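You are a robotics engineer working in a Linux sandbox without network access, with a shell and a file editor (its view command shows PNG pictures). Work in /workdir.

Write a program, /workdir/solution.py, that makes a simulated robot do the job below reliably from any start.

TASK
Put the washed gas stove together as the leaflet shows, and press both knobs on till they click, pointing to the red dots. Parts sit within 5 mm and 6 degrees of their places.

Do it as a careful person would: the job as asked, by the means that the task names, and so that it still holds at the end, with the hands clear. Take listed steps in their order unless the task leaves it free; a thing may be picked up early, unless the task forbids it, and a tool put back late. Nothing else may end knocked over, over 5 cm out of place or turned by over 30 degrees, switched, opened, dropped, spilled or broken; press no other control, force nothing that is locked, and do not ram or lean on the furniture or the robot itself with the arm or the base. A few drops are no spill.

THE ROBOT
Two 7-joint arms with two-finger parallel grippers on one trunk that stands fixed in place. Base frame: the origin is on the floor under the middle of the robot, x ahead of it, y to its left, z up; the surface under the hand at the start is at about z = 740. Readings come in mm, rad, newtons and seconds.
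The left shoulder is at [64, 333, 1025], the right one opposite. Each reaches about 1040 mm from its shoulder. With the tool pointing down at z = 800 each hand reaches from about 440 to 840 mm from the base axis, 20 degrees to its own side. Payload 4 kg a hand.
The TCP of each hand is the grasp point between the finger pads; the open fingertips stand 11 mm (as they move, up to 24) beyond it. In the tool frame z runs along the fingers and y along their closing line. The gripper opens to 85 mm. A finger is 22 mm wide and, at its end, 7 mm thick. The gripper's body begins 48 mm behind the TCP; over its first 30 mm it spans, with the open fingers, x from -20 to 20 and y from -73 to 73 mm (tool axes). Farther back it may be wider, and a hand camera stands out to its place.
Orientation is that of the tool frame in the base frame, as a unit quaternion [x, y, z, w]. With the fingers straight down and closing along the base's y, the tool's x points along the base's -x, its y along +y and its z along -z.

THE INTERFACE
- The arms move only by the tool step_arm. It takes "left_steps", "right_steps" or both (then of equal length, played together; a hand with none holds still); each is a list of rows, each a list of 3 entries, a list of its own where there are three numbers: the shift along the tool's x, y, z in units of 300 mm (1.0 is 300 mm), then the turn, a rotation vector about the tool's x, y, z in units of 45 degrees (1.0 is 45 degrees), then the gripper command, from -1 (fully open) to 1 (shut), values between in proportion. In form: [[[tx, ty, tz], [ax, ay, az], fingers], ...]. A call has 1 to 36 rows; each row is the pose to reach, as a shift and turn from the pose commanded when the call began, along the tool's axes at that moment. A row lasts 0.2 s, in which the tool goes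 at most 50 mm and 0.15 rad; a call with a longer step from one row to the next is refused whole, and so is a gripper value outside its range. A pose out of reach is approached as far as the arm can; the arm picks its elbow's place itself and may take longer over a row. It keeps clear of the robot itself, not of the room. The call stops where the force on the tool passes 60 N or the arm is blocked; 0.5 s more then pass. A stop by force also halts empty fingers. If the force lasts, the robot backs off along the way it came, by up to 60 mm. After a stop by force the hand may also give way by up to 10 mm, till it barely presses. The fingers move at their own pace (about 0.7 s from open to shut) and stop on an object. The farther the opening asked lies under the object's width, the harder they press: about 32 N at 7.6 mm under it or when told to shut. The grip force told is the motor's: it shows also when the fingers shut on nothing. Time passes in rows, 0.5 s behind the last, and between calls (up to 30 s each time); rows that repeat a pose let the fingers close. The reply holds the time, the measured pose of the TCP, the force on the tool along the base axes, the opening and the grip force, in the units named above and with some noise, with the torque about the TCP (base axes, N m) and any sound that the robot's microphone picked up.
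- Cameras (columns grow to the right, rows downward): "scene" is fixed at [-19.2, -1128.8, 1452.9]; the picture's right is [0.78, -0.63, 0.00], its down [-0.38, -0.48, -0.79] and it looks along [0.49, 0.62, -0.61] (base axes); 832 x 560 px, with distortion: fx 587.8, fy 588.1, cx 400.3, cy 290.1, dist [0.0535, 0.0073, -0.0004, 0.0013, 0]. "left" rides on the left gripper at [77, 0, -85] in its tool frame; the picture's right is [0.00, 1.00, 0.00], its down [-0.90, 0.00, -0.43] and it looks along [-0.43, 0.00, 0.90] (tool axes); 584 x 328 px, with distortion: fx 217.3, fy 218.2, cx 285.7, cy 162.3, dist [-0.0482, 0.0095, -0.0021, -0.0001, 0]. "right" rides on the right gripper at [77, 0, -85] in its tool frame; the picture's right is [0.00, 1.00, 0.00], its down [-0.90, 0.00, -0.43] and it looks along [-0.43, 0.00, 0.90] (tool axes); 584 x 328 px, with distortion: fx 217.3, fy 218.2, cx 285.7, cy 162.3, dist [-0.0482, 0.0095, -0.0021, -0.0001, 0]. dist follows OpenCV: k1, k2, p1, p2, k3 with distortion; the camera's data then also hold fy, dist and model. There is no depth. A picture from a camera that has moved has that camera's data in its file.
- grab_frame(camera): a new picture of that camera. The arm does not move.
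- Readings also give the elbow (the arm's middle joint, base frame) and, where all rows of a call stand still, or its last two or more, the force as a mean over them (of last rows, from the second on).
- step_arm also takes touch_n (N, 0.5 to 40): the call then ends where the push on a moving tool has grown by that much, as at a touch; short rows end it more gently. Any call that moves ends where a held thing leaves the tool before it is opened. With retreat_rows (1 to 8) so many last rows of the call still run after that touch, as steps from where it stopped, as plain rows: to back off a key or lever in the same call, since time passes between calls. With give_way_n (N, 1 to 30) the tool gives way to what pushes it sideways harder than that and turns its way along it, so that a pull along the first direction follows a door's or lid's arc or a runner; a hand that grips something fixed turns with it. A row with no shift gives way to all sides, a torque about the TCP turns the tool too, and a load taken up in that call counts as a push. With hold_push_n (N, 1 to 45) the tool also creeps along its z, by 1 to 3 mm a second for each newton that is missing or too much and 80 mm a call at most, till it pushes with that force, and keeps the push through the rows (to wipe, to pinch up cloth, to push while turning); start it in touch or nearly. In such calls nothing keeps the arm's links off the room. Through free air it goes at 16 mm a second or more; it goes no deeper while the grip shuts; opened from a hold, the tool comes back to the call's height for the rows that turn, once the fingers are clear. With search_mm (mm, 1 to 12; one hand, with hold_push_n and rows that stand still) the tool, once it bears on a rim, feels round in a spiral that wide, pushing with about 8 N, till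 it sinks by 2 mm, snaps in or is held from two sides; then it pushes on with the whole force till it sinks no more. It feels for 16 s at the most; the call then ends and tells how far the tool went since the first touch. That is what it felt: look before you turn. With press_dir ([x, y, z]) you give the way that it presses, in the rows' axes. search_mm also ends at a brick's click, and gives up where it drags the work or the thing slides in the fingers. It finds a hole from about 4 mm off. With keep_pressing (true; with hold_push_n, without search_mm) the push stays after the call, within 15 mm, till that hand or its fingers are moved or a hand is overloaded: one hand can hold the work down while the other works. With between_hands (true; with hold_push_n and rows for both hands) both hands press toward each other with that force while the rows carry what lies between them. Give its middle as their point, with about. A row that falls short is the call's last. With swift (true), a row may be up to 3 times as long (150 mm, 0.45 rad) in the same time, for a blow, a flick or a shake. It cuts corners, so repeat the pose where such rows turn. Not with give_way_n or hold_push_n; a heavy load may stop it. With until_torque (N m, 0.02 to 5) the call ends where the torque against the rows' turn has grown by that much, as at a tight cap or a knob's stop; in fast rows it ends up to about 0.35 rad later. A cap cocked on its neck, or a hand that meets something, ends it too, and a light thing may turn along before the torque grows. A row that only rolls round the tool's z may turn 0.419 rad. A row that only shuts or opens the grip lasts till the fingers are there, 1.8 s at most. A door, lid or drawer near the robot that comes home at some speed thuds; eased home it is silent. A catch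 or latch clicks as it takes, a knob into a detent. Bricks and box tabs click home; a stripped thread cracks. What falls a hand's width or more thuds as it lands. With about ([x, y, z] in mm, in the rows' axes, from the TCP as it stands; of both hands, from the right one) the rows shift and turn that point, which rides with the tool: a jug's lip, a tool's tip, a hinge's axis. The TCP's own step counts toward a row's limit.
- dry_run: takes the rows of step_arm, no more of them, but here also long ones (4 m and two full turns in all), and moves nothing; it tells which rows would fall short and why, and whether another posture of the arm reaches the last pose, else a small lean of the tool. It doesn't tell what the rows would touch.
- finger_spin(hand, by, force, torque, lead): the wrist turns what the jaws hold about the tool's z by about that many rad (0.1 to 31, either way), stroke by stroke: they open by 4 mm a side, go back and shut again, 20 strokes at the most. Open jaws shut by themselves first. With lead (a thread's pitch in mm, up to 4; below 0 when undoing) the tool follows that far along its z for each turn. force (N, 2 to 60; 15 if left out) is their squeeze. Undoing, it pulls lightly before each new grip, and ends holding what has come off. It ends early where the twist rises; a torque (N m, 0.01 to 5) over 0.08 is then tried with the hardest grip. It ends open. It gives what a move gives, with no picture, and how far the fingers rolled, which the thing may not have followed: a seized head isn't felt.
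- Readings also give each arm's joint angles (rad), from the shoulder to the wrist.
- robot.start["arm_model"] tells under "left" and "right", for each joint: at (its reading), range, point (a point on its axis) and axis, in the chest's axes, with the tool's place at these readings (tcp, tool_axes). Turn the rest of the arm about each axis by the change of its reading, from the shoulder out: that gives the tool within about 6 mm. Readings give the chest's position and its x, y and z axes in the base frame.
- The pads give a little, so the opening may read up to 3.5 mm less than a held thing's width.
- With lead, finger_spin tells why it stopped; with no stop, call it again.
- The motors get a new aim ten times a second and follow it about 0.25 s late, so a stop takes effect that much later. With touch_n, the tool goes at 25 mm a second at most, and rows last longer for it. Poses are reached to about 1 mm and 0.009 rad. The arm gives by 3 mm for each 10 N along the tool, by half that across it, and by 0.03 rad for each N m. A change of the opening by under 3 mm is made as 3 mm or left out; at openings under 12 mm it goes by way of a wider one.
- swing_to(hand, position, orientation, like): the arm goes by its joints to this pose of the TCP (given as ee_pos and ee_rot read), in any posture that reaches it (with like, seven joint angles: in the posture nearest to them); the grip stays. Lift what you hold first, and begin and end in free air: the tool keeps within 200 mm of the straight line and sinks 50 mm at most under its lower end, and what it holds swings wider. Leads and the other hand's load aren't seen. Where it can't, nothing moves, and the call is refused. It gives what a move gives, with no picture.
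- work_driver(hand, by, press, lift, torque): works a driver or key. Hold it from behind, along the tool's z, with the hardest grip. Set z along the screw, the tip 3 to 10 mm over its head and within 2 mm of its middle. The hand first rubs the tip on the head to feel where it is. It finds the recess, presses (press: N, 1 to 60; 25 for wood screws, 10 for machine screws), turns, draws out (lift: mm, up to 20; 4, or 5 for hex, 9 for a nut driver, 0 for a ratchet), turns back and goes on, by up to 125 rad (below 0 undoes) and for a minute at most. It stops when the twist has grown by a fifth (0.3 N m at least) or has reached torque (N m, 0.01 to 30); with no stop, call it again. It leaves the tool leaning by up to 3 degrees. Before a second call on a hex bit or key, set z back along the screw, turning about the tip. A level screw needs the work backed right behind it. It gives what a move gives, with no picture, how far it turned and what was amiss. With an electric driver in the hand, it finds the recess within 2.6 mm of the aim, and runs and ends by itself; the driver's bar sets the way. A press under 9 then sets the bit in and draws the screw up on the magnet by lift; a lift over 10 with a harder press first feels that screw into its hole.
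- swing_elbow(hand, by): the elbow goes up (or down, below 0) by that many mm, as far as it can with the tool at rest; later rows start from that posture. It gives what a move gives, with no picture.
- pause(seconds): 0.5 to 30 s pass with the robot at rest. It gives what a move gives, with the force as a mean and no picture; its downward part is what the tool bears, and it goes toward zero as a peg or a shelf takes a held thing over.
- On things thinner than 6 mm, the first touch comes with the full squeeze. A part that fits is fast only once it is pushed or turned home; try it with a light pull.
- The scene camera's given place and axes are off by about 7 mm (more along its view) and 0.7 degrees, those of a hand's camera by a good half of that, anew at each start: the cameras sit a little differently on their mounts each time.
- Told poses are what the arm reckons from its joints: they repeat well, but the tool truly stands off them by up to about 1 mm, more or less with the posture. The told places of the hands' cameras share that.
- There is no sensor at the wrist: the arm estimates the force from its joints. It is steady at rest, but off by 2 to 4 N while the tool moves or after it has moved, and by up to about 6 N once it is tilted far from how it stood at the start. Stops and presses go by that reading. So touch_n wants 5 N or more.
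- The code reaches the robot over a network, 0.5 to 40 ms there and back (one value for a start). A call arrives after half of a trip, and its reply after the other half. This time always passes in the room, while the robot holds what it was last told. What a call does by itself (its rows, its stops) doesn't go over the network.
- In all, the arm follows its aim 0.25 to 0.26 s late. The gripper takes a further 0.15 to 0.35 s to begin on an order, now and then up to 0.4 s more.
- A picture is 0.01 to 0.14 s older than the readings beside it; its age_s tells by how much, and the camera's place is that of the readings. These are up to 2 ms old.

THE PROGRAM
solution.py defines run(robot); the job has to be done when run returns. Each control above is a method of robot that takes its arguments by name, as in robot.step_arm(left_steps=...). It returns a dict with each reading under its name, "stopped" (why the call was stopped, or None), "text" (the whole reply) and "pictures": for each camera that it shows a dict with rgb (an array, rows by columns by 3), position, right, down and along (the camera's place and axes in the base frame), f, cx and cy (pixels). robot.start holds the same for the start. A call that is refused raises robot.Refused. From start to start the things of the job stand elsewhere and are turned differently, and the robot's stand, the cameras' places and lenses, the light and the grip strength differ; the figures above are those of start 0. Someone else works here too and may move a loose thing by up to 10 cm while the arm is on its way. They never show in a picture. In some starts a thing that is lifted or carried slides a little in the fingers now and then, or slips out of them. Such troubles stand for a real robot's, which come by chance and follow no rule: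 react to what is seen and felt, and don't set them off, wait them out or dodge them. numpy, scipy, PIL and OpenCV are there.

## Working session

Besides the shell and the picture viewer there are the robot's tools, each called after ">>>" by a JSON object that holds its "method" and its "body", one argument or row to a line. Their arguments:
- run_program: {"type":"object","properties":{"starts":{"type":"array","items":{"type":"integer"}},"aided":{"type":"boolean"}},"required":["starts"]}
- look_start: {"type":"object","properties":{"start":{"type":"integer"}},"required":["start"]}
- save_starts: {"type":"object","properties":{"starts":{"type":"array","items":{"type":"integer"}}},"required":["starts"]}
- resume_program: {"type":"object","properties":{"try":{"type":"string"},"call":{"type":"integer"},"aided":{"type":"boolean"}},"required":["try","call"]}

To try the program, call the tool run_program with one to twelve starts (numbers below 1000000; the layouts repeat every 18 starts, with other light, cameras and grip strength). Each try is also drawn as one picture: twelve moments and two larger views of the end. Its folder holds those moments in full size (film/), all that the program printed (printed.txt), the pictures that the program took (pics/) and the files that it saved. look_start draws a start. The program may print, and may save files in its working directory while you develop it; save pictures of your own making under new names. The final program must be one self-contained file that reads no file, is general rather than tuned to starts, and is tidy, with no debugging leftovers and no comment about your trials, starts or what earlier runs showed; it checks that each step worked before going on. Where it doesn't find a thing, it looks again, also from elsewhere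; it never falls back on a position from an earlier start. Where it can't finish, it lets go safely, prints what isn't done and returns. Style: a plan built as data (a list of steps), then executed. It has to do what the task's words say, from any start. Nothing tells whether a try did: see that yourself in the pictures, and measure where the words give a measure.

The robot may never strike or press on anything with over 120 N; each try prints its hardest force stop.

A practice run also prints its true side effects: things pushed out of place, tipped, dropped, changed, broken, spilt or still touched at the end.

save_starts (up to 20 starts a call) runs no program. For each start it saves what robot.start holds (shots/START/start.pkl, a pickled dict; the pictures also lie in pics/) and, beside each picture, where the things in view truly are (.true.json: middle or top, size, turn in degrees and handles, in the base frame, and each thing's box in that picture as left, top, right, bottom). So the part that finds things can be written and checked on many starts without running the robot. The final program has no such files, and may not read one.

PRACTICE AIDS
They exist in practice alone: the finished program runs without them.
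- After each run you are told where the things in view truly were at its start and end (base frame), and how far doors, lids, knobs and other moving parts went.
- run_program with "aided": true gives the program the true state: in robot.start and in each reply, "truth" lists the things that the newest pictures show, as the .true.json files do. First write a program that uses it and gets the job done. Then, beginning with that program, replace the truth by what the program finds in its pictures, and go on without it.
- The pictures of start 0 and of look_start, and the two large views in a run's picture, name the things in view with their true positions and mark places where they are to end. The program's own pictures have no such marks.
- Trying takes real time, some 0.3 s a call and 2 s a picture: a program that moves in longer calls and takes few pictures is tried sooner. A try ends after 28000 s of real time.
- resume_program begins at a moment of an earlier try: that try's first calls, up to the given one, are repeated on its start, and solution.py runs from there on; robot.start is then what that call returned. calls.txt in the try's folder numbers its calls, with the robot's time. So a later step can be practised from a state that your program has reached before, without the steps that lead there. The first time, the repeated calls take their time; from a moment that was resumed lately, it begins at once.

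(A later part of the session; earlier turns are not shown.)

```bash
cd /workdir && cat src/a_head.py src/b_shapes.py src/c_parts.py
```

```text
"""Put the washed gas stove together as its leaflet shows.

The right arm does all the work and its hand camera does all the seeing. Lengths are in
mm and angles in degrees. A pose of a part is that of the middle of its underside.
"""
from dataclasses import dataclass, field
from functools import reduce
from operator import add

import cv2
import numpy as np
from scipy.optimize import least_squares
from scipy.spatial.transform import Rotation

X, Y, Z = np.eye(3)


# ----------------------------------------------------------------------------- geometry

def turn(axis, angle):
    """Matrix of a turn about a unit axis."""
    return Rotation.from_rotvec(np.radians(angle) * axis).as_matrix()


def tilt(vector):
    """Matrix of a rotation vector in degrees."""
    return Rotation.from_rotvec(np.radians(vector)).as_matrix()


def heading(angle):
    a = np.radians(angle)
    return np.stack([np.cos(a), np.sin(a), np.zeros_like(a)], -1)


def wrap(angle, period=360.0):
    return (angle + period / 2) % period - period / 2


def apart(a, b):
    """Horizontal distance."""
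    return np.linalg.norm((np.asarray(a) - b)[..., :2], axis=-1)


@dataclass(frozen=True)
class Pose:
    p: np.ndarray
    R: np.ndarray = field(default_factory=lambda: np.eye(3))

    def __matmul__(self, other):
        return Pose(self.at(other.p), self.R @ other.R)

    def at(self, points):
        return self.p + np.asarray(points, float) @ self.R.T

    def inverse(self):
        return Pose(-self.R.T @ self.p, self.R.T)

    def shifted(self, by):
        return Pose(self.p + by, self.R)

    def nudged(self, x):
        """Shifted by x[:3] and turned about its own origin by x[3:6], along the outer axes."""
        return Pose(self.p + x[:3], tilt(x[3:6]) @ self.R)

    @property
    def yaw(self):
        return np.degrees(np.arctan2(self.R[1, 0] - self.R[0, 1], self.R[0, 0] + self.R[1, 1]))

    @property
    def slant(self):
        return np.degrees(np.arccos(np.clip(self.R[2, 2], -1, 1)))


def level_pose(p, yaw=0.0):
    return Pose(np.asarray(p, float), turn(Z, yaw))


# ----------------------------------------------------------------------------- outlines

DARK, LIGHT, GOLD, ANY = range(4)       # what the inner side of an edge is, against its outer side


class Outline:
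    """Sample points of a thing's edges.

    Each sample has an origin, a level outward direction and a profile of (outward, up)
    corners. The corner that stands out farthest as seen from the camera makes the edge.
    """

    def __init__(self, origin, out, profile, look):
        self.origin, self.out, self.profile, self.look = origin, out, profile, look
        self.along = np.cross(Z, out)

    def _arrays(self):
        return self.origin, self.out, self.profile, self.look

    def __add__(self, other):
        return Outline(*(np.concatenate(pair) for pair in zip(self._arrays(), other._arrays())))

    def thinned(self, step):
        return Outline(*(a[::step] for a in self._arrays()))

    def moved(self, by):
        return Outline(self.origin + by, *self._arrays()[1:])


def samples(origin, out, profile, look):
    corners = np.array((profile + profile[-1:] * 3)[:4], float)
    return Outline(origin, out, np.tile(corners, (len(out), 1, 1)), np.full(len(out), look))


def rim(profile, look, count=60):
    """Outer edge of a round thing with a profile of (radius, height) corners."""
    out = heading(np.arange(count) * 360.0 / count)
    return samples(0 * out, out, profile, look)


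def bore(profile, look, count=60):
    """Inner edge of a round thing."""
    out = heading(np.arange(count) * 360.0 / count)
    return samples(0 * out, -out, [(-r, h) for r, h in profile], look)


def spoke(angle, start, end, profile, look, count=8):
    """Both long edges of a radial bar with a profile of (half width, height) corners."""
    origin = np.linspace(start, end, count)[:, None] * heading(angle)
    sides = [samples(origin, np.tile(heading(angle + a), (count, 1)), profile, look) for a in (90.0, -90.0)]
    return sides[0] + sides[1]


# ----------------------------------------------------------------------------- the things

@dataclass(frozen=True)
class Grip:
    """Where the fingers take a part."""
    width: float            # of what lies between the pads
    opening: float          # on the way down
    tips: float             # height of the fingertips over the part's underside
    beside: float = 0.0     # from the part's axis, along the closing line
    ahead: float = 0.0      # from the part's axis, away from the camera
    step: float = 15.0      # the hand may be turned against the part in such steps
    lean: float = 0.0       # and may lean by so much
    play: tuple = (0.6, 0.3, 5, 0.2, 1, 0.3)        # how far the part is apt to slide in this grip


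@dataclass(frozen=True, eq=False)
class Kind:
    name: str
    radius: float
    height: float
    body: Outline           # edges that look the same at any yaw
    colour: str
    face: np.ndarray        # points that show that colour
    sure: float             # the score from which a sighting is believed
    bulk: np.ndarray        # posts (x, y, top, radius) that the hand keeps clear of
    grip: Grip
    seat: float             # height of its underside over the stove's top, once fitted
    entry: float            # height of its underside when it first meets the stove
    aside: float = 0.0      # held so far ahead of its seat, it leaves the seat in view
    marks: Outline = None   # edges that tell its yaw
    period: float = 0.0     # after such a turn it looks the same; 0 if it is round
    shell: Outline = None   # the edges that stand out on its seat, if not all of them do

    @property
    def outline(self):
        return self.body + self.marks if self.marks else self.body


def spots(height, *radii, step=24.0):
    return np.concatenate([r * heading(np.arange(0.0, 360, step)) + height * Z for r in radii])


def posts(tops, radius):
    tops = np.atleast_2d(tops)
    return np.column_stack([tops, np.full(len(tops), radius)])


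def burner_head(name, r):
    return Kind(name, r, 26, rim([(r - 0.1, 25.5)], ANY) + bore([(r - 4.2, 24.3)], LIGHT),
                "grey", spots(25, 0.4 * r, r - 2.5), 0.5, posts(26 * Z, r),
                Grip(2 * r, 2 * r + 20, tips=13, lean=40), seat=2.5, entry=11.5, aside=48)


def burner_cap(name, r):
    return Kind(name, r, 20, rim([(r + 0.4, 13.2), (0.8 * r, 16)], GOLD),
                "gold", spots(15, 0.8 * r), 0.68, posts(20 * Z, r),
                Grip(2 * r, 2 * r + 20, tips=4, lean=40), seat=22.5, entry=28.5, aside=58)


DRIP_TRAY = Kind("drip tray", 62, 13, rim([(62.2, 12.7)], ANY, 75) + bore([(22.3, 1.4)], ANY),
                 "grey", spots(2, 32, 48), 0.58, posts(spots(13, 60, step=12), 3),
                 Grip(5, 20, tips=4.5, beside=59.4, lean=8, play=(0.3, 0.2, 1.2, 5, 1, 0.2)),
                 seat=0, entry=11.5, shell=bore([(60.7, 12.7)], LIGHT, 75))
LARGE_HEAD, SMALL_HEAD = burner_head("large burner head", 28.5), burner_head("small burner head", 23)
LARGE_CAP, SMALL_CAP = burner_cap("large burner cap", 29.5), burner_cap("small burner cap", 24)
RING = rim([(70.7, 1.2), (70.7, 8)], DARK)
ARMS = reduce(add, [spoke(a, 40, 76, [(2, 42), (2, 52)], DARK) for a in (0.0, 90.0, 180.0, 270.0)])
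SUPPORT = Kind("pan support", 80, 52, RING + bore([(64.9, 1.2), (64.9, 8)], DARK),
               "black", spots(6, 68), 0.5,
               np.vstack([posts(spots(8, 68, step=12), 4), posts(spots(52, 40, 52, 64, 76, step=90), 5)]),
               Grip(4, 24, tips=34, ahead=50, step=90, lean=24, play=(0.8, 0.3, 4, 1, 8, 0.4)),
               seat=0, entry=13, marks=ARMS, period=90, shell=RING + ARMS)
KNOB = Kind("knob", 18, 24, rim([(17.7, 0), (17.7, 12)], DARK), "black", spots(8, 12), 0.7, posts(24 * Z, 18),
            Grip(10, 26, tips=15, step=360), seat=2.5, entry=15, aside=24,
            marks=spoke(0.0, 4.5, 15, [(1.75, 24)], LIGHT), period=360)
KNOB_BY_BASE = Grip(35, 55, tips=3.5, lean=40)
KINDS = (DRIP_TRAY, LARGE_HEAD, SMALL_HEAD, LARGE_CAP, SMALL_CAP, SUPPORT, KNOB)

# The stove's frame lies on its top, midway between the sockets, with x to the back.
LEFT, RIGHT = 1, -1
COUNTER_Z = 740.0
TRAY_FLOOR = 4.0
STOVE_HEIGHT = 74.5
STOVE_MIDDLE, STOVE_HALF = np.array([-25.0, 0]), np.array([125.0, 228])
LEAFLET_FROM, LEAFLET_HALF, LEAFLET_RISE = 132.0, 240.0, 2.7
SOCKET_AT = {side: np.array([0, 125.0 * side, 0]) for side in (LEFT, RIGHT)}
STEM_AT = {side: np.array([-123, 45.0 * side, 0]) for side in (LEFT, RIGHT)}
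SOCKET_HEIGHT = 11.5
SOCKET = {LEFT: rim([(15.0, SOCKET_HEIGHT)], DARK, 40), RIGHT: rim([(12.2, SOCKET_HEIGHT)], DARK, 40)}
STEM = rim([(3, 1.5), (3, 13), (1.8, 14)], GOLD, 24)
STOVE = (SOCKET[LEFT].moved(SOCKET_AT[LEFT]) + SOCKET[RIGHT].moved(SOCKET_AT[RIGHT])
         + STEM.moved(STEM_AT[LEFT]) + STEM.moved(STEM_AT[RIGHT]))
STOVE_BULK = np.vstack([posts([p + SOCKET_HEIGHT * Z for p in SOCKET_AT.values()], 20),
                        posts([p + 14 * Z for p in STEM_AT.values()], 3),
                        posts([70, -240, -35], 12)])
```

```bash
cd /workdir && cat src/d_see.py src/e_arm.py
```

```text
# ----------------------------------------------------------------------------- the hand

CAMERA_AT = np.array([77.0, 0, -85])


def tip_length(gap):
    """How far the fingertips stand beyond the TCP at this opening."""
    return 24.3 - 57 + np.sqrt(57 ** 2 - (gap / 2 - 5) ** 2)


def hand_solids(gap):
    """Corners of convex solids that hold the fingers, their links and the palm (tool frame)."""
    y, t = gap / 2, tip_length(gap)
    finger = ((y - 0.5, t - 1), (y + 8, t - 1), (y + 16, t - 36), (y - 0.5, t - 45))
    link = ((y + 1, t - 43), (y + 14, t - 39), (y + 33, t - 43), (y / 2 + 50, -50), (60, -75), (5, -75))
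    solids = [[(x, side * a, b) for x in (-half, half) for a, b in corners]
              for side in (1, -1) for half, corners in ((12, finger), (19, link))]
    solids.append([(x, a, b) for x in (-20, 20) for a in (-35, 35) for b in (-56, -80)])
    return [np.array(s, float) for s in solids]


def hand_points(gap):
    """Points all over the hand, its camera and the wrist (tool frame)."""
    camera = np.array([(x, y, z) for x in (58, 98) for y in (-48, 48) for z in (-74, -110)], float)
    wrist = np.concatenate([48 * heading(np.arange(0.0, 360, 60)) + z * Z for z in (-80, -300)])
    points = []
    for solid in hand_solids(gap) + [camera, wrist]:
        a, b = np.triu_indices(len(solid))
        points.append((solid[a] + solid[b]) / 2)
    return np.concatenate(points)


# ----------------------------------------------------------------------------- seeing

class View:
    """A picture of the hand camera without its distortion, with maps of its edges."""

    SIZE = (640, 360)

    def __init__(self, picture, tool, gap, mount):
        self.tool, self.gap, self.f = tool, gap, picture["f"]
        self.middle = np.array(self.SIZE) / 2
        axes = np.array([picture["right"], picture["down"], picture["along"]], float).T
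        self.told = Pose(tool.at(CAMERA_AT), Rotation.from_matrix(axes).as_matrix())
        self.camera = self.told @ mount
        lens = np.array([[self.f, 0, picture["cx"]], [0, picture.get("fy", self.f), picture["cy"]], [0, 0, 1]])
        ideal = np.array([[self.f, 0, self.middle[0]], [0, self.f, self.middle[1]], [0, 0, 1]])
        u, v = cv2.initUndistortRectifyMap(lens, np.array(picture.get("dist", [0] * 5), float), None,
                                           ideal, self.SIZE, cv2.CV_32FC1)
        rgb = np.asarray(picture["rgb"], np.float32)
        self.rgb = cv2.GaussianBlur(cv2.remap(rgb, u, v, cv2.INTER_CUBIC, borderMode=cv2.BORDER_REPLICATE),
                                    (0, 0), 0.6)
        self.free = ((u > 2) & (v > 2) & (u < rgb.shape[1] - 3) & (v < rgb.shape[0] - 3)).astype(np.uint8)
        for solid in hand_solids(gap):
            self.hide(tool.at(solid))
        self._map_edges()

    def _map_edges(self):
        red, green, blue = self.rgb.transpose(2, 0, 1)
        grey = (red + green + blue) / 3
        self.tones = np.dstack([-grey, grey, 0.15 * (red + green) - blue, self.rgb])
        self.level = cv2.GaussianBlur(grey, (0, 0), 2) + 15
        soft = cv2.GaussianBlur(self.tones, (0, 0), 0.6)
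        du, dv = (cv2.Sobel(soft, cv2.CV_32F, *d, scale=1 / 8) / self.level[..., None] for d in ((1, 0), (0, 1)))
        slope = du + 1j * dv
        power = du ** 2 + dv ** 2 + 0.015 ** 2
        self.edges = np.dstack([-slope[..., :3] / np.sqrt(power[..., :3]),
                                (slope[..., 3:] ** 2).sum(2) / power[..., 3:].sum(2)])
        warmth, tint = ((red + green) / 2 - blue) / (grey + 10), np.abs(red - green) / (grey + 10)
        shade = grey / np.median(grey[self.free > 0])
        self.colours = {"gold": (warmth > 0.25) & (tint < 0.6 * warmth),
                        "black": (shade < 0.6) & (np.abs(warmth) < 0.35) & (tint < 0.25),
                        "grey": (shade > 0.3) & (np.abs(warmth) < 0.22) & (tint < 0.22)}

    def pixels(self, points, camera=None):
        q = (camera or self.camera).inverse().at(points)
        return self.middle + self.f * q[..., :2] / np.maximum(q[..., 2:], 5)

    def hide(self, points):
        """Leave out the part of the picture that a convex solid covers."""
        cv2.fillConvexPoly(self.free, cv2.convexHull(np.round(self.pixels(points)).astype(np.int32)), 0)

    def cells(self, uv):
        """Row and column of the nearest pixels, and whether they show the room."""
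        col = np.clip(np.rint(uv[..., 0]), 0, self.SIZE[0] - 1).astype(np.int32)
        row = np.clip(np.rint(uv[..., 1]), 0, self.SIZE[1] - 1).astype(np.int32)
        return row, col, self.free[row, col] > 0

    def sees(self, points):
        return self.cells(self.pixels(points))[2]

    def grain(self, point):
        """Size of a pixel at this point."""
        return np.linalg.norm(self.camera.p - point) / self.f

    def trace(self, outline, p, R, camera=None):
        """Pixels and outward normals of an outline, for one or many positions p."""
        camera = camera or self.camera
        eye = (camera.p - p) @ R
        beyond = eye @ outline.out.T - (outline.origin * outline.out).sum(1)
        spread = ((outline.profile[..., 0] - beyond[..., None])
                  / np.abs(eye[..., 2, None, None] - outline.profile[..., 1]))
        corner = outline.profile[np.arange(len(outline.out)), spread.argmax(-1)]
        axes = R.T @ camera.R
        q = (outline.origin + outline.out * corner[..., :1] + Z * corner[..., 1:] - eye[..., None, :]) @ axes
        along = outline.along @ axes
        normal = ((q[..., 2] * along[:, 1] - q[..., 1] * along[:, 2])
                  - 1j * (q[..., 2] * along[:, 0] - q[..., 0] * along[:, 2]))
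        normal *= -np.sign(eye[..., 2:]) / np.maximum(np.abs(normal), 1e-9)
        return self.middle + self.f * q[..., :2] / np.maximum(q[..., 2:], 5), normal

    def match(self, outline, p, R, strict=False):
        """How well the picture's edges follow the outline: 0 for chance, 1 at best.

        Strictly (for one position), an edge counts only if it lies right on the outline.
        """
        uv, normal = self.trace(outline, p, R)
        row, col, free = self.cells(uv)
        agree = (self.edges[row, col, outline.look] * np.where(outline.look == ANY, normal ** 2, normal).conj()).real
        if strict:
            found = self.nearest_edges(outline, uv, normal, 2)[0]
            agree = agree / (1 + (np.linalg.norm(found - uv, axis=1) / 1.3) ** 4)
        return (agree * free).sum(-1) / np.maximum(free.sum(-1), 0.7 * len(outline.out))

    def shows(self, colour, points):
        """The share of these points that have the colour."""
        row, col, free = self.cells(self.pixels(points))
        return (self.colours[colour][row, col] & free).sum(-1) / np.maximum(free.sum(-1), 3)

    def nearest_edges(self, outline, uv, normal, reach):
        """The strongest fitting edge within reach along each normal, and a weight for it."""
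        steps = np.arange(-reach - 0.75, reach + 0.76, 0.25)
        across = np.stack([normal.real, normal.imag], -1)
        line = (uv[:, None] + steps[:, None] * across[:, None]).astype(np.float32)
        tones = np.dstack([cv2.remap(self.tones[..., k:k + 3], line[..., 0], line[..., 1], cv2.INTER_CUBIC)
                           for k in (0, 3)])
        drop = tones[:, :-4] - tones[:, 4:]
        drop[..., ANY] = np.sqrt((drop[..., 3:] ** 2).mean(-1))
        index = np.arange(len(uv))
        drop = drop[index, :, outline.look]
        k = drop[:, 1:-1].argmax(1) + 1
        a, b, c = drop[index, k - 1], drop[index, k], drop[index, k + 1]
        offset = steps[k + 2] + 0.125 * (a - c) / np.minimum(a - 2 * b + c, -1e-6)
        found = uv + np.clip(offset, -reach, reach)[:, None] * across
        row, col, free = self.cells(found)
        strength = np.maximum(b, 0) / self.level[row, col]
        return found, across, free * (b >= a) * (b >= c) * strength ** 2 / (strength ** 2 + 0.04 ** 2)


def adjust(scene, leeway, start=0.0):
    """Least-squares fit of outlines to the edges of pictures.

    scene(x) lists (view, camera, outline, pose) for the unknowns x, which are expected within
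    leeway of zero. Edges may all lie a little outside or inside; that is fitted too.
    """
    leeway = np.append(np.maximum(leeway, 1e-4), 0.3)
    x = np.zeros(len(leeway))
    x[:-1] = start

    def traced(x):
        return [(view, outline, *view.trace(outline, pose.p, pose.R, camera))
                for view, camera, outline, pose in scene(x[:-1])]

    for reach in (3, 2, 1.5, 1.5):
        edges = [view.nearest_edges(outline, uv, normal, reach) for view, outline, uv, normal in traced(x)]
        found, across, weight = (np.concatenate(part) for part in zip(*edges))

        def misfit(x):
            return ((np.concatenate([t[2] for t in traced(x)]) - found) * across).sum(1) + x[-1]

        error = misfit(x)
        slopes = np.stack([np.clip((misfit(x + 1e-3 * e) - error) / 1e-3, -50, 50) for e in np.eye(len(x))], 1)
        step = np.zeros(len(x))
        for scale in np.geomspace(reach / 2, reach / 5, 5):
            w = weight / (1 + ((error + slopes @ step) / scale) ** 2) ** 2 / 0.5 ** 2
            step = -np.linalg.solve((slopes.T * w) @ slopes + np.diag(leeway ** -2),
                                    (slopes.T * w) @ error + x * leeway ** -2)
        x += step
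    return x[:-1]


def refine(view, outline, pose, leeway):
    """The pose near this one that fits best; leeway is for shifts and turns along the base axes."""
    return pose.nudged(adjust(lambda x: [(view, None, outline, pose.nudged(x))], leeway))


def scan(view, outline, centre, reach, R=np.eye(3), count=1, spacing=15.0, where=None):
    """The best places for an outline on the level of centre, within reach of it."""
    step = 1.6 * view.grain(centre)
    line = step * np.arange(-int(reach / step) - 1, int(reach / step) + 2)
    grid = centre + (line[:, None, None] * X + line[None, :, None] * Y).reshape(-1, 3)
    uv = view.pixels(grid)
    grid = grid[(apart(grid, centre) < reach + step) & (np.abs(uv - view.middle) < view.middle).all(1)]
    if where:
        grid = grid[where(grid)]
    if not len(grid):
        return []
    few = outline.thinned(max(1, len(outline.out) // 30))
    score = np.concatenate([view.match(few, part, R) for part in np.array_split(grid, len(grid) // 1000 + 1)])
    best = []
    while len(best) < count and score.max() > 0.2:
        best.append(grid[score.argmax()])
        score[apart(grid, best[-1]) < spacing] = 0
    return best


@dataclass(eq=False)
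class Sighting:
    kind: Kind
    pose: Pose
    view: View

    def __post_init__(self):
        colour = self.view.shows(self.kind.colour, self.pose.at(self.kind.face))
        self.score = self.view.match(self.kind.outline, self.pose.p, self.pose.R, strict=True) * min(1, 0.4 + colour)

    @property
    def sure(self):
        return self.score > self.kind.sure


RESTING = (5, 5, 1, 0.3, 0.3, 5)        # leeway of a thing that stands on a known level


def examine(view, kind, p):
    """Fit a part that stands near p."""
    pose = refine(view, kind.body, Pose(p), RESTING)
    if kind.marks:
        poses = [level_pose(pose.p, yaw) for yaw in np.arange(0, kind.period, 4.0)]
        pose = max(poses, key=lambda q: view.match(kind.marks, q.p, q.R))
        pose = refine(view, kind.outline, pose, RESTING)
    return Sighting(kind, pose, view)


def candidates(view, kind, centre, reach, spacing=15.0, where=None):
    """Fits of a part that stands on the level of centre, the best first."""
    def likely(grid):
        coloured = view.shows(kind.colour, grid[:, None] + kind.face[::3]) > 0.5
        return coloured & where(grid) if where else coloured

    found = [examine(view, kind, p) for p in scan(view, kind.body, centre, reach, np.eye(3), 3, spacing, likely)]
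    return sorted(found, key=lambda s: -s.score)


def distinct(sightings):
    """The sure sightings, but only the best of those that show the same thing."""
    kept = []
    for s in sorted(sightings, key=lambda s: -s.score):
        if s.sure and all(apart(s.pose.p, k.pose.p) > min(s.kind.radius, k.kind.radius) for k in kept):
            kept.append(s)
    return kept


def find_stove(view):
    """The stove's pose from its two sockets and two stems, or None."""
    centre = view.tool.p * [1, 1, 0] + (COUNTER_Z + STOVE_HEIGHT) * Z
    lefts, rights = (scan(view, SOCKET[side], centre, 380, count=6) for side in (LEFT, RIGHT))
    span = apart(SOCKET_AT[LEFT], SOCKET_AT[RIGHT])
    poses = [level_pose((a + b) / 2, np.degrees(np.arctan2(b[0] - a[0], a[1] - b[1])))
             for a in lefts for b in rights if abs(apart(a, b) - span) < 15]
    poses = [refine(view, STOVE, pose, (4, 4, 6, 0.1, 0.1, 2)) for pose in poses]
    best = max(poses, key=lambda pose: view.match(STOVE, pose.p, pose.R), default=None)
    return best if best and view.match(STOVE, best.p, best.R) > 0.72 else None


def calibrate(views, stove):
    """The stove's pose and the camera's true seat on the hand, from views of the stove."""
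    seen = []
    for view in views:
        for side in (LEFT, RIGHT):
            for p in scan(view, SOCKET[side], stove.at(SOCKET_AT[side]), 22):
                pose = refine(view, SOCKET[side], Pose(p), (3, 3, 3, 0, 0, 0))
                if view.match(SOCKET[side], pose.p, pose.R, strict=True) > 0.75:
                    mouth = SOCKET_HEIGHT * Z
                    seen.append((view, SOCKET_AT[side] + mouth, view.pixels(pose.at(mouth))))
    if len(seen) < len(views) + 2:
        raise Mishap("too few clear views of the sockets")
    leeway = np.array([10, 10, 10, 0.1, 0.1, 3, 4, 4, 4, 0.5, 0.5, 0.5])

    def mount(x):
        return Pose(np.zeros(3)).nudged(x[6:])

    def misfit(x):
        errors = [view.pixels(stove.nudged(x).at(point), view.told @ mount(x)) - uv for view, point, uv in seen]
        return np.r_[np.ravel(errors) / 0.2, x / leeway]

    fit = least_squares(misfit, np.zeros(12), loss="soft_l1", f_scale=2, x_scale=leeway)
    if np.median(np.abs(fit.fun[:-12])) > 3:
        raise Mishap("the views of the stove do not agree")
    found = stove.nudged(fit.x)
    return level_pose(found.p, found.yaw), mount(fit.x)


# ----------------------------------------------------------------------------- the arm

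class Mishap(Exception):
    """A step did not go as meant; it may be tried again."""


DOWN = np.diag([-1.0, 1.0, -1.0])
SHOULDER = np.array([62.0, -331, 1025])
WRIST_LENGTH = 310.0
WRIST_REACH = 712.0
YAW_RANGE = (-35.0, 275.0)
GIVE = 0.3      # mm by which the arm yields to a newton along the tool


def hand_pose(p, yaw, lean=0.0):
    """Fingers down, the camera looking along yaw; a lean tips the fingers away from the camera."""
    return Pose(np.asarray(p, float), turn(Z, yaw) @ turn(Y, -lean) @ DOWN)


def hand_yaw(pose):
    middle = np.mean(YAW_RANGE)
    return middle + wrap(Pose(pose.p, pose.R @ DOWN).yaw - middle)


def viewpoint(target, distance, yaw=0.0, lean=0.0, angle=10.0):
    """Hand pose from which the camera sees the target at this angle off the tool's axis."""
    R = hand_pose(target, yaw, lean).R
    return Pose(target - R @ (CAMERA_AT + distance * (turn(Y, -angle) @ Z)), R)


def within_reach(pose):
    """The pose, drawn level toward the shoulder if the arm cannot stretch so far."""
    arm = pose.at(-WRIST_LENGTH * Z) - SHOULDER
    level = arm * [1, 1, 0]
    room = np.sqrt(max(WRIST_REACH ** 2 - arm[2] ** 2, 1.0))
    return pose.shifted(-level * max(0.0, 1 - room / np.linalg.norm(level)))


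def interpolate(start, goals, pace, spin):
    """Poses through the goals, at most pace and spin apart, never across the wrist's stop."""
    def numbers(pose):
        yaw = hand_yaw(pose)
        return np.r_[pose.p, yaw, Rotation.from_matrix(turn(Z, -yaw) @ pose.R @ DOWN).as_rotvec(degrees=True)]

    poses, a = [], numbers(start)
    for b in map(numbers, goals):
        count = int(max(np.linalg.norm(b[:3] - a[:3]) / pace, np.linalg.norm(b[3:] - a[3:]) / spin)) + 1
        poses += [Pose(c[:3], turn(Z, c[3]) @ tilt(c[4:]) @ DOWN) for c in np.linspace(a, b, count + 1)[1:]]
        a = b
    return poses


class Arm:
    """One arm of the robot and its hand camera."""

    def __init__(self, robot, side):
        self.robot, self.side, self.reply = robot, side, robot.start
        self.opening = self.gap
        self.mount = Pose(np.zeros(3))

    @property
    def pose(self):
        return Pose(np.array(self.reply[self.side + "_ee_pos"], float),
                    Rotation.from_quat(self.reply[self.side + "_ee_rot"]).as_matrix())

    @property
    def gap(self):
        return self.reply[self.side + "_finger_gap"]

    def _steps(self, poses):
        back, fingers = self.pose.inverse(), float(np.clip(1 - 2 * self.opening / 85, -1, 1))
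        rows = [[(step.p / 300).tolist(), (Rotation.from_matrix(step.R).as_rotvec(degrees=True) / 45).tolist(),
                 fingers] for step in (back @ pose for pose in poses)]
        return {self.side + "_steps": rows}

    def play(self, poses, **options):
        """Run the poses as rows; returns why the arm stopped early, or None."""
        for k in range(0, len(poses), 22):
            self.reply = self.robot.step_arm(**self._steps(poses[k:k + 22]), **options)
            if self.reply["stopped"]:
                break
        return self.reply["stopped"]

    def can_reach(self, goals):
        poses = interpolate(self.pose, goals, 120, 40)
        return "fall short" not in self.robot.dry_run(**self._steps(poses))["text"]

    def move(self, goals, pace=45.0):
        """Go through free air, and come to rest at the last goal."""
        poses, last = [], self.pose
        for goal in goals:
            poses += interpolate(last, [goal], pace, 7.5) + [goal]
            last = goal
        for rows in (poses, [last]):
            stopped = self.play(rows + [last] * 2)
            if stopped:
                raise Mishap(f"the arm was stopped: {stopped}")
            if np.linalg.norm(self.pose.p - last.p) < 3:
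                return
        if np.linalg.norm(self.pose.p - last.p) > 8:
            raise Mishap("the arm fell short of its goal")

    def settle(self, goal, pace=15.0):
        """Go to a pose nearby and take out what the joints leave over."""
        for _ in range(3):
            self.move([goal], pace)
            if np.linalg.norm(self.pose.p - goal.p) < 0.45:
                break

    def feel(self, goal, force, pace=4.0):
        """Go slowly toward a pose; returns whether something stopped the hand."""
        return bool(self.play(interpolate(self.pose, [goal], pace, 3) + [goal], touch_n=force))

    def push(self, force, rows, **options):
        """Press along the tool for some rows, then take the push off again; returns whether it clicked."""
        self.play([self.pose] * rows, hold_push_n=force, **options)
        clicked = any(word in str(self.reply.get("heard", "")) for word in ("snap", "click"))
        self.play([self.pose @ Pose(-GIVE * np.clip(self.reply[self.side + "_force"][2], 0, force) * Z)] * 3)
        return clicked

    def fingers(self, opening):
        self.opening = opening
        self.play([self.pose] * 5)

    def look(self):
        picture = self.robot.grab_frame(camera=self.side)["pictures"][self.side]
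        return View(picture, self.pose, self.gap, self.mount)
```

```bash
cd /workdir && cat src/f_job.py
```

```text
# ----------------------------------------------------------------------------- the job

class Load:
    """A part in the fingers. A slide is a shift (ahead, left, up) and a turn about the pads."""

    def __init__(self, kind, grip, pose, view):
        """The view shows the part in the shut fingers while it still stands at about this pose."""
        self.kind, self.grip = kind, grip
        pads = level_pose(view.tool.at((tip_length(grip.width) - 4) * Z), hand_yaw(view.tool))
        self.pads, self.held = view.tool.inverse() @ pads, pads.inverse() @ pose
        self.slide = self.at_rest = np.zeros(6)
        shift = self.measure(view, (6, 0.01, 0.01, 0.01, 0.01, 0.01))[0]
        self.held = self.held.shifted((shift if abs(shift) > 2 else shift / 2) * X)
        self.at_rest = self.measure(view, grip.play)

    def after(self, slide):
        return self.pads @ Pose(np.zeros(3)).nudged(slide) @ self.held

    @property
    def pose(self):
        """In the tool's frame."""
        return self.after(self.slide)

    def measure(self, view, play):
        """The slide that fits the picture best, of those that the play makes likely."""
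        def choices(k, step):
            return step * np.arange(-int(3 * play[k] / step), int(3 * play[k] / step) + 1)

        shifts = np.array([(x, 0, z) for x in choices(0, 0.8) for z in choices(2, 0.8)])
        guesses = []
        for swing in [(a, b, 0) for a in choices(3, 2.0) for b in choices(4, 2.0)]:
            pose = view.tool @ self.after(np.r_[0, 0, 0, swing])
            slides = np.column_stack([shifts, np.tile(swing, (len(shifts), 1))])
            scores = (view.match(self.kind.outline, pose.p + shifts @ (view.tool @ self.pads).R.T, pose.R)
                      - 0.05 * np.linalg.norm(slides / play, axis=1))
            guesses.append((scores.max(), slides[scores.argmax()]))
        fits = [adjust(lambda x: [(view, None, self.kind.outline, view.tool @ self.after(x))], play, start)
                for start in (self.slide + self.at_rest, max(guesses, key=lambda guess: guess[0])[1])]
        return max(fits, key=lambda x: self.score(view, x) - 0.03 * np.linalg.norm(x / play))

    def score(self, view, slide):
        return Sighting(self.kind, view.tool @ self.after(slide), view).score

    def follow(self, view):
        """Take note if the part has slid; returns whether it shows in the fingers."""
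        slide = self.measure(view, self.grip.play)
        score = self.score(view, slide)
        if score > self.score(view, self.slide + self.at_rest) + 0.1:
            self.slide = slide - self.at_rest
        return score > 0.55 * self.kind.sure


def grasp_pose(part, grip, yaw, lean, side):
    """The tool's pose for one way of taking a part."""
    sine = np.sin(np.radians(lean))
    tips = (heading(yaw) * (grip.ahead + 12 * sine) + heading(yaw + 90) * side * grip.beside
            + (grip.tips + 11 * abs(sine)) * Z)
    return part @ hand_pose(tips, yaw, lean) @ Pose(-tip_length(grip.width) * Z)


def backed_off(tool, by=65.0):
    return tool @ Pose(-by * Z)


def ahead_of(tool):
    """The level direction in which the camera looks."""
    return heading(hand_yaw(tool))


class Job:
    def __init__(self, robot):
        self.arm, self.idle_arm = Arm(robot, "right"), Arm(robot, "left")
        self.stove = None
        self.loose = []         # sightings of the parts that still lie about
        self.fitted = {}        # (kind, side): pose
        self.vacated = []       # roomy places that a part was taken from
        self.load = None
        self.lost_at = None     # where a part left the fingers without being checked

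    # --- the room

    @property
    def tray_z(self):
        return self.stove.p[2] - STOVE_HEIGHT + TRAY_FLOOR

    def off_stove(self, points):
        """Level distance from the stove's body; below zero over it."""
        return (np.abs(self.stove.inverse().at(points)[..., :2] - STOVE_MIDDLE) - STOVE_HALF).max(-1)

    def off_leaflet(self, points):
        q = self.stove.inverse().at(points)
        return np.maximum(np.abs(q[..., 1]) - LEAFLET_HALF,
                          LEAFLET_FROM + (q[..., 2] + STOVE_HEIGHT) / LEAFLET_RISE - q[..., 0])

    def obstacles(self, but=None):
        """Posts (x, y, top, radius) of all that stands about."""
        things = ([(STOVE_BULK, self.stove)] + [(kind.bulk, pose) for (kind, _), pose in self.fitted.items()]
                  + [(s.kind.bulk, s.pose) for s in self.loose if s is not but])
        return np.vstack([np.column_stack([pose.at(bulk[:, :3]), bulk[:, 3]]) for bulk, pose in things])

    def room(self, tool, opening, but=None):
        """The least distance of the hand from anything."""
        points, things = tool.at(hand_points(opening)), self.obstacles(but)
        things = things[apart(things[:, :3], tool.p) < 260]
        beside = apart(points[:, None], things[:, :3]) - things[:, 3]
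        return min(np.maximum(beside, points[:, 2:] - things[:, 2]).min(initial=99),
                   np.maximum(self.off_stove(points), points[:, 2] - self.stove.p[2] + 8).min(),
                   self.off_leaflet(points).min(), points[:, 2].min() - self.tray_z + 10)

    # --- getting about

    def raised(self, tool):
        """The pose lifted until the hand and its load pass over everything on the stove."""
        points = hand_points(self.load.grip.width if self.load else 0.0)
        if self.load:
            points = np.vstack([points, self.load.pose.at(spots(0, self.load.kind.radius))])
        return within_reach(tool.shifted(max(0.0, self.obstacles()[:, 2].max() + 20 - tool.at(points)[:, 2].min()) * Z))

    def route(self, goal):
        """Up, across in front of the leaflet, and down."""
        start, end = self.raised(self.arm.pose), self.raised(goal)
        way = [start] if np.linalg.norm(start.p - self.arm.pose.p) > 3 else []
        if apart(start.p, end.p) > 100:
            between = interpolate(start, [end], 20, 180)
            places = self.stove.inverse().at([pose.p for pose in between])
            near = np.flatnonzero((np.abs(places[:, 1]) < LEAFLET_HALF + 70) & (places[:, 0] > 55))
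            for k in sorted({near[0], near[-1]}) if len(near) else []:
                way.append(between[k].shifted((55 - places[k, 0]) * self.stove.R[:, 0]))
        return way + [end] + ([goal] if np.linalg.norm(end.p - goal.p) > 0.1 else [])

    def travel(self, goal):
        self.arm.move(self.route(goal), 30 if self.load else 45)

    def first_feasible(self, options, opening, path, but=None):
        """Of (cost, tool pose) options the cheapest with room for the hand and within the arm's reach."""
        rated = []
        for cost, tool in sorted(options, key=lambda option: option[0]):
            if len(rated) >= 8 and cost > min(r[0] for r in rated):
                break
            yaw, stops = hand_yaw(tool), path(tool)
            if YAW_RANGE[0] <= yaw <= YAW_RANGE[1] and all(apart(within_reach(q).p, q.p) < 0.01 for q in stops):
                room = self.room(tool, opening, but)
                if room > 2:
                    rated.append((cost + 0.5 * max(0, 10 - room), tool, stops))
        for _, tool, stops in sorted(rated, key=lambda r: r[0])[:8]:
            if self.arm.can_reach(self.route(stops[0]) + stops[1:]):
                return tool
        return None

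    def effort(self, tool):
        """What speaks against a pose of the hand: a long turn, a yaw near the wrist's stops, a slant."""
        yaw = hand_yaw(tool)
        return (abs(yaw - hand_yaw(self.arm.pose)) / 120 + max(0, 10 - yaw, yaw - 190) / 40
                + Pose(tool.p, tool.R @ DOWN).slant / 6)

    # --- finding

    def park(self):
        self.idle_arm.move([hand_pose([330, 330, 1100], 0)])

    def learn_stove(self):
        """Find the stove, and use it to learn how the camera really sits on the hand."""
        self.arm.opening = 85
        for x, y in ((460, -390), (460, -150), (460, -630), (600, -390), (340, -390)):
            self.arm.move([within_reach(hand_pose([x, y, 1070], 0, -8))])
            views = [self.arm.look()]
            rough = find_stove(views[0])
            if rough:
                break
        else:
            raise Mishap("the stove is not to be seen")
        for yaw, lean, angle in ((0, -25, 20), (0, 0, 12), (0, 20, 10), (90, -15, 24), (180, 0, 16), (180, 20, 12)):
            self.arm.move([rough @ viewpoint(-20 * X, 220, yaw, lean, angle)])
            views.append(self.arm.look())
        self.stove, self.arm.mount = calibrate(views, rough)

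    def look_over(self, spot, distance, yaw=None):
        """Look down on a place and note the loose parts that lie there; returns those."""
        if yaw is None:
            yaw = 45 if self.stove.inverse().at(spot)[1] > -LEAFLET_HALF else 20
        self.arm.opening = 85
        for lean in (-10, 0, 10, 20):
            goal = viewpoint(spot, distance, yaw, lean, 20)
            if apart(within_reach(goal).p, goal.p) < 25:
                break
        goal = self.raised(goal)
        while self.room(goal, 85) < 20:
            goal = within_reach(goal.shifted(-15 * self.stove.R[:, 0] + 5 * Z))
        self.travel(goal)
        view = self.arm.look()
        seen = self.detect(view, spot, distance)
        self.loose = seen + [s for s in self.loose if not self.outdated(s, view, seen)]
        return seen

    def outdated(self, old, view, seen):
        shown = view.sees(old.pose.at(old.kind.face)).all() and apart(old.pose.p, view.camera.p) < 200
        return shown or any(apart(old.pose.p, s.pose.p) < old.kind.radius for s in seen)

    def detect(self, view, spot, reach):
        """The parts that are still wanted and stand upright about a place."""
        eye = view.camera.p

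        def on_counter(grid):
            passing = grid + (eye - grid) * (self.stove.p[2] - self.tray_z) / (eye[2] - self.tray_z)
            return (self.off_stove(grid) > 0) & (self.off_stove(passing) > 0) & (self.off_leaflet(grid) > 0)

        def on_stove(grid):
            return self.off_stove(grid) < 0

        found = []
        for kind in {kind for kind, side in SEATS if (kind, side) not in self.fitted}:
            found += candidates(view, kind, np.r_[spot[:2], self.tray_z], reach, where=on_counter)
            if self.lost_at is not None:
                found += candidates(view, kind, np.r_[spot[:2], self.stove.p[2] + 1], reach, where=on_stove)
        return [s for s in distinct(found) if not any(kind is s.kind and apart(pose.p, s.pose.p) < 15
                                                      for (kind, _), pose in self.fitted.items())]

    def beside_stove(self, side, x=20.0, y=420.0):
        return np.r_[self.stove.at([x, side * y, 0])[:2], self.tray_z]

    def survey(self):
        for side in (LEFT, RIGHT):
            self.look_over(self.beside_stove(side), 340, 90)

    def locate(self, kind, side):
        """A fresh sighting of a part, from where it was last or else from further round."""
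        seat = self.seat(kind, side).p
        known = sorted((s.pose.p for s in self.loose if s.kind is kind), key=lambda p: apart(p, seat))
        known = [self.lost_at] if self.lost_at is not None else known[:1]
        places = [(p, distance, yaw) for p in known for distance, yaw in ((250, None), (340, 110))]
        places += [(self.beside_stove(s, x, y), 340, 90) for x, y in ((20, 420), (20, 600), (20, 260))
                   for s in (side, -side)]
        places += [(self.stove.p, 280, 0)]
        for spot, distance, yaw in places:
            seen = [s for s in self.look_over(spot, distance, yaw) if s.kind is kind]
            if seen:
                return min(seen, key=lambda s: apart(s.pose.p, spot))
        raise Mishap(f"the {kind.name} is not to be seen")

    # --- picking

    def choose_grasp(self, part, grip):
        leans = np.arange(-grip.lean, grip.lean + 1, 8)
        tools = [grasp_pose(part.pose, grip, yaw, lean, side) for yaw in np.arange(0.0, 360, grip.step)
                 for lean in leans for side in ((1, -1) if grip.beside else (1,))]
        return self.first_feasible([(self.effort(tool), tool) for tool in tools], grip.opening,
                                   lambda tool: [backed_off(tool), tool, tool.shifted(30 * Z)], but=part)

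    def size_up(self, part):
        """The pose of a part, from its sighting and a second look from close by."""
        kind, view = part.kind, self.arm.look()
        near = candidates(view, kind, part.pose.p, 8, spacing=3)
        if not near or near[0].score < 0.85 * kind.sure or apart(near[0].pose.p, part.pose.p) > 6:
            raise Mishap(f"the {kind.name} is no longer where it was")

        def fitted(start, leeway):
            return start.nudged(adjust(lambda x: [(v, None, kind.outline, start.nudged(x))
                                                  for v in (part.view, view)], leeway))

        pose = fitted(near[0].pose, (3, 3, 3, 3, 3, 3))
        trace("size", locals())
        for z in (self.tray_z, COUNTER_Z, self.stove.p[2]):
            if abs(pose.p[2] - z) < 3.3 and kind.radius * np.radians(pose.slant) < 3.4:
                pose = fitted(level_pose([*pose.p[:2], z], pose.yaw), (2, 2, 0, 0, 0, 2))
                break
        spin = wrap(pose.yaw - part.pose.yaw, kind.period) if kind.period else 0
        return pose @ level_pose([0, 0, 0], part.pose.yaw + spin - pose.yaw)

    def pick(self, part, grip, tool):
        kind = part.kind
        self.arm.opening = grip.opening
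        self.travel(backed_off(tool))
        pose = self.size_up(part)
        tool = pose @ part.pose.inverse() @ tool
        self.arm.move([backed_off(tool, 40)])
        if self.arm.feel(tool, 9) and np.linalg.norm(self.arm.pose.p - tool.p) > 3:
            self.arm.move([backed_off(tool)], 15)
            raise Mishap(f"the fingers met something beside the {kind.name}")
        self.arm.fingers(0)
        load = None
        if abs(self.arm.gap - grip.width) < 3:
            view = self.arm.look()
            load = Load(kind, grip, pose.shifted(((view.tool.p - tool.p) @ tool.R[:, 1]) * tool.R[:, 1]), view)
        if not load or not load.follow(view):
            self.arm.fingers(grip.opening)
            self.arm.move([backed_off(tool)], 15)
            raise Mishap(f"the fingers missed the {kind.name}")
        self.load, self.lost_at = load, None
        trace("load", locals())
        self.loose.remove(part)
        if kind is DRIP_TRAY and self.off_stove(pose.p) > 0:
            self.vacated.append(pose.p)
        self.arm.move([self.arm.pose.shifted(30 * Z)], 10)

    def holding(self):
        return self.load.grip.width - 3 < self.arm.gap

    def check_load(self):
        """Measure how the part sits in the fingers; returns the view."""
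        kind, view = self.load.kind, self.arm.look()
        if not self.holding():
            raise Mishap(f"the {kind.name} slipped out of the fingers")
        shown = self.load.follow(view)
        trace("load", locals())
        if not shown:
            raise Mishap(f"the {kind.name} does not show in the fingers")
        return view

    # --- placing

    def seat(self, kind, side):
        at = (STEM_AT if kind is KNOB else SOCKET_AT)[side] + kind.seat * Z
        return self.stove @ level_pose(at, 45 if kind is SUPPORT else 0)

    def choose_placing(self, place, step, lift):
        """The pose near place, turned in such steps, at which the load is best put down."""
        back = self.load.pose.inverse()
        tools = [place @ level_pose([0, 0, 0], yaw) @ back for yaw in np.arange(0.0, 360, step)]
        tool = self.first_feasible([(self.effort(t), t) for t in tools], self.load.grip.width + 14,
                                   lambda t: [t.shifted(lift * Z + self.load.kind.aside * ahead_of(t)), t])
        if tool is None:
            raise Mishap(f"there is no way to put the {self.load.kind.name} down")
        return tool @ self.load.pose

    def aim(self, view, kind, side):
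        """Where a part has to go, by what it goes on or round."""
        seat = self.seat(kind, side).p
        if kind is KNOB:
            outline, at = STEM, self.stove.at(STEM_AT[side])
        elif kind in (DRIP_TRAY, LARGE_HEAD, SMALL_HEAD):
            outline, at = SOCKET[side], self.stove.at(SOCKET_AT[side])
        else:
            below = DRIP_TRAY if kind is SUPPORT else [k for k, s in self.fitted if s == side][-1]
            outline, at = below.shell or below.body, self.seat(below, side).p
        found = [refine(view, outline, Pose(p), (2, 2, 0, 0, 0, 0)) for p in scan(view, outline, at, 6)]
        score = view.match(outline, found[0].p, found[0].R, strict=True) if found else 0
        trace("aim", locals())
        if score < 0.3:
            raise Mishap(f"the seat of the {kind.name} is not where it was")
        return seat + (found[0].p - at) * (0.6 if kind is SUPPORT else 1)

    def place(self, side):
        kind = self.load.kind
        lift = kind.entry - kind.seat + 5
        goal = self.choose_placing(self.seat(kind, side), kind.period or 15, lift + 10)

        def tool(up, ahead=0.0):
            pose = goal @ self.load.pose.inverse()
            return pose.shifted(up * Z + ahead * ahead_of(pose))

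        def down():
            return self.arm.pose.p[2] < tool(0).p[2] + 4

        self.travel(self.raised(tool(lift + 10, kind.aside)))
        self.check_load()
        self.arm.move([tool(lift + (10 if kind.aside else 2), kind.aside)], 15)
        goal = Pose(self.aim(self.check_load(), kind, side), goal.R)
        for _ in range(3):
            self.arm.settle(tool(lift))
            self.check_load()
            if apart(self.arm.pose.p, tool(lift).p) < 0.8:
                break
        self.arm.feel(tool(-3), 6, pace=3)
        trace("down", locals())
        if not down() and kind.aside and self.holding():
            self.arm.push(10, 5, search_mm=4)
            trace("search", locals())
        if not down() or not self.holding():
            trouble = "did not go down on its seat"
        elif kind is KNOB and not (self.arm.push(26, 10) or self.arm.push(36, 10)):
            trouble = "did not click"
        else:
            return self.let_go()
        self.arm.move([self.arm.pose.shifted((lift + 5) * Z)], 8)
        raise Mishap(f"the {kind.name} {trouble}")

    def let_go(self):
        tool, self.lost_at = self.arm.pose, self.arm.pose.at(self.load.pose.p)
        opening, self.load = self.load.grip.width + 14, None
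        self.arm.fingers(opening)
        self.arm.move([tool.shifted(25 * Z)], 8)

    def set_down(self):
        """Put the load down on a free place that the arm reaches well."""
        kind, things = self.load.kind, self.obstacles()
        places = self.vacated + [self.beside_stove(side, x, y) for side in (LEFT, RIGHT)
                                 for x in (-60, 0) for y in (380, 450)]
        places.sort(key=lambda p: apart(p, self.arm.pose.p) + 300 * all(p is not v for v in self.vacated))
        free = [p for p in places if (apart(things[:, :3], p) - things[:, 3]).min() > kind.radius + 20]
        place = level_pose((free or places)[0], 30)
        goal = self.choose_placing(place, 360 if kind is KNOB and self.can_turn_to(place) else 15, 25)
        self.travel((goal @ self.load.pose.inverse()).shifted(25 * Z))
        self.check_load()
        self.arm.feel((goal @ self.load.pose.inverse()).shifted(-6 * Z), 6, pace=3)
        self.let_go()

    def can_turn_to(self, place):
        return 0 < hand_yaw(place @ self.load.pose.inverse()) < 230

    def shows_seated(self, view, kind, side):
        seat, outline = self.seat(kind, side), kind.shell or kind.outline
        for p in scan(view, outline, seat.p, 7, seat.R):
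            pose = refine(view, outline, Pose(p, seat.R), (2, 2, 0, 0, 0, 2))
            score = view.match(outline, pose.p, pose.R, strict=True)
            trace("seat", locals())
            return (score > 0.7 * kind.sure and apart(pose.p, seat.p) < 4
                    and (not kind.period or abs(wrap(pose.yaw - seat.yaw)) < 4))
        return False

    def seated(self, kind, side):
        """Look whether a part sits where it should; in doubt from a second side."""
        yaw = hand_yaw(self.arm.pose)
        for yaw, distance in ((yaw, 190), (yaw + (50 if yaw < 90 else -50), 220)):
            self.travel(self.raised(viewpoint(self.seat(kind, side).p, distance, yaw, 0, 14)))
            if self.shows_seated(self.arm.look(), kind, side):
                return True
        return False

    def fit(self, kind, side):
        part = self.locate(kind, side)
        tool = self.choose_grasp(part, kind.grip)
        if tool is None and kind is KNOB:
            self.bring_nearer(part)
            part = self.locate(kind, side)
            tool = self.choose_grasp(part, kind.grip)
        if tool is None:
            raise Mishap(f"there is no way to take the {kind.name}")
        self.pick(part, kind.grip, tool)
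        self.place(side)
        if not self.seated(kind, side):
            raise Mishap(f"the {kind.name} does not show on its seat")
        self.fitted[kind, side], self.lost_at = self.seat(kind, side), None

    def bring_nearer(self, knob):
        """A knob is pressed on by its bar, which takes an upright hand; by its base it can be fetched."""
        tool = self.choose_grasp(knob, KNOB_BY_BASE)
        if tool is None:
            raise Mishap("there is no way to take the knob")
        self.pick(knob, KNOB_BY_BASE, tool)
        self.set_down()

    def recover(self):
        """After a mishap: take stock of what the hand holds."""
        if self.load and not self.holding():
            p = self.arm.pose.at(self.load.pose.p)
            self.lost_at = np.r_[p[:2], self.stove.p[2] if self.off_stove(p) < 0 else self.tray_z]
            self.load = None
        if self.load:
            self.set_down()

    def withdraw(self):
        if self.load:
            self.set_down()
        if self.stove:
            self.travel(hand_pose(self.stove.at([-40, -150, 230]), 20))


# ----------------------------------------------------------------------------- the plan

SEATS = [(DRIP_TRAY, LEFT), (DRIP_TRAY, RIGHT), (LARGE_HEAD, LEFT), (SMALL_HEAD, RIGHT),
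         (LARGE_CAP, LEFT), (SMALL_CAP, RIGHT), (SUPPORT, LEFT), (SUPPORT, RIGHT), (KNOB, LEFT), (KNOB, RIGHT)]
TRIES = 6


@dataclass(frozen=True)
class Step:
    what: str
    action: object
    arguments: tuple = ()


def make_plan():
    return ([Step("take the left hand out of the way", Job.park),
             Step("find the stove", Job.learn_stove),
             Step("look over the washed parts", Job.survey)]
            + [Step(f"fit the {kind.name} on the {'left' if side == LEFT else 'right'}", Job.fit, (kind, side))
               for kind, side in SEATS]
            + [Step("take the hand clear", Job.withdraw)])


def carry_out(job, step):
    for attempt in range(TRIES):
        try:
            if attempt:
                job.recover()
            step.action(job, *step.arguments)
            return True
        except (Mishap, job.arm.robot.Refused) as trouble:
            print(f"{step.what}: {trouble}")
    return False


def run(robot):
    job, plan = Job(robot), make_plan()
    for number, step in enumerate(plan):
        if not carry_out(job, step):
            carry_out(job, plan[-1])
            print("Not done:", "; ".join(left.what for left in plan[number:-1]))
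            return
    print("The stove is put together.")
```

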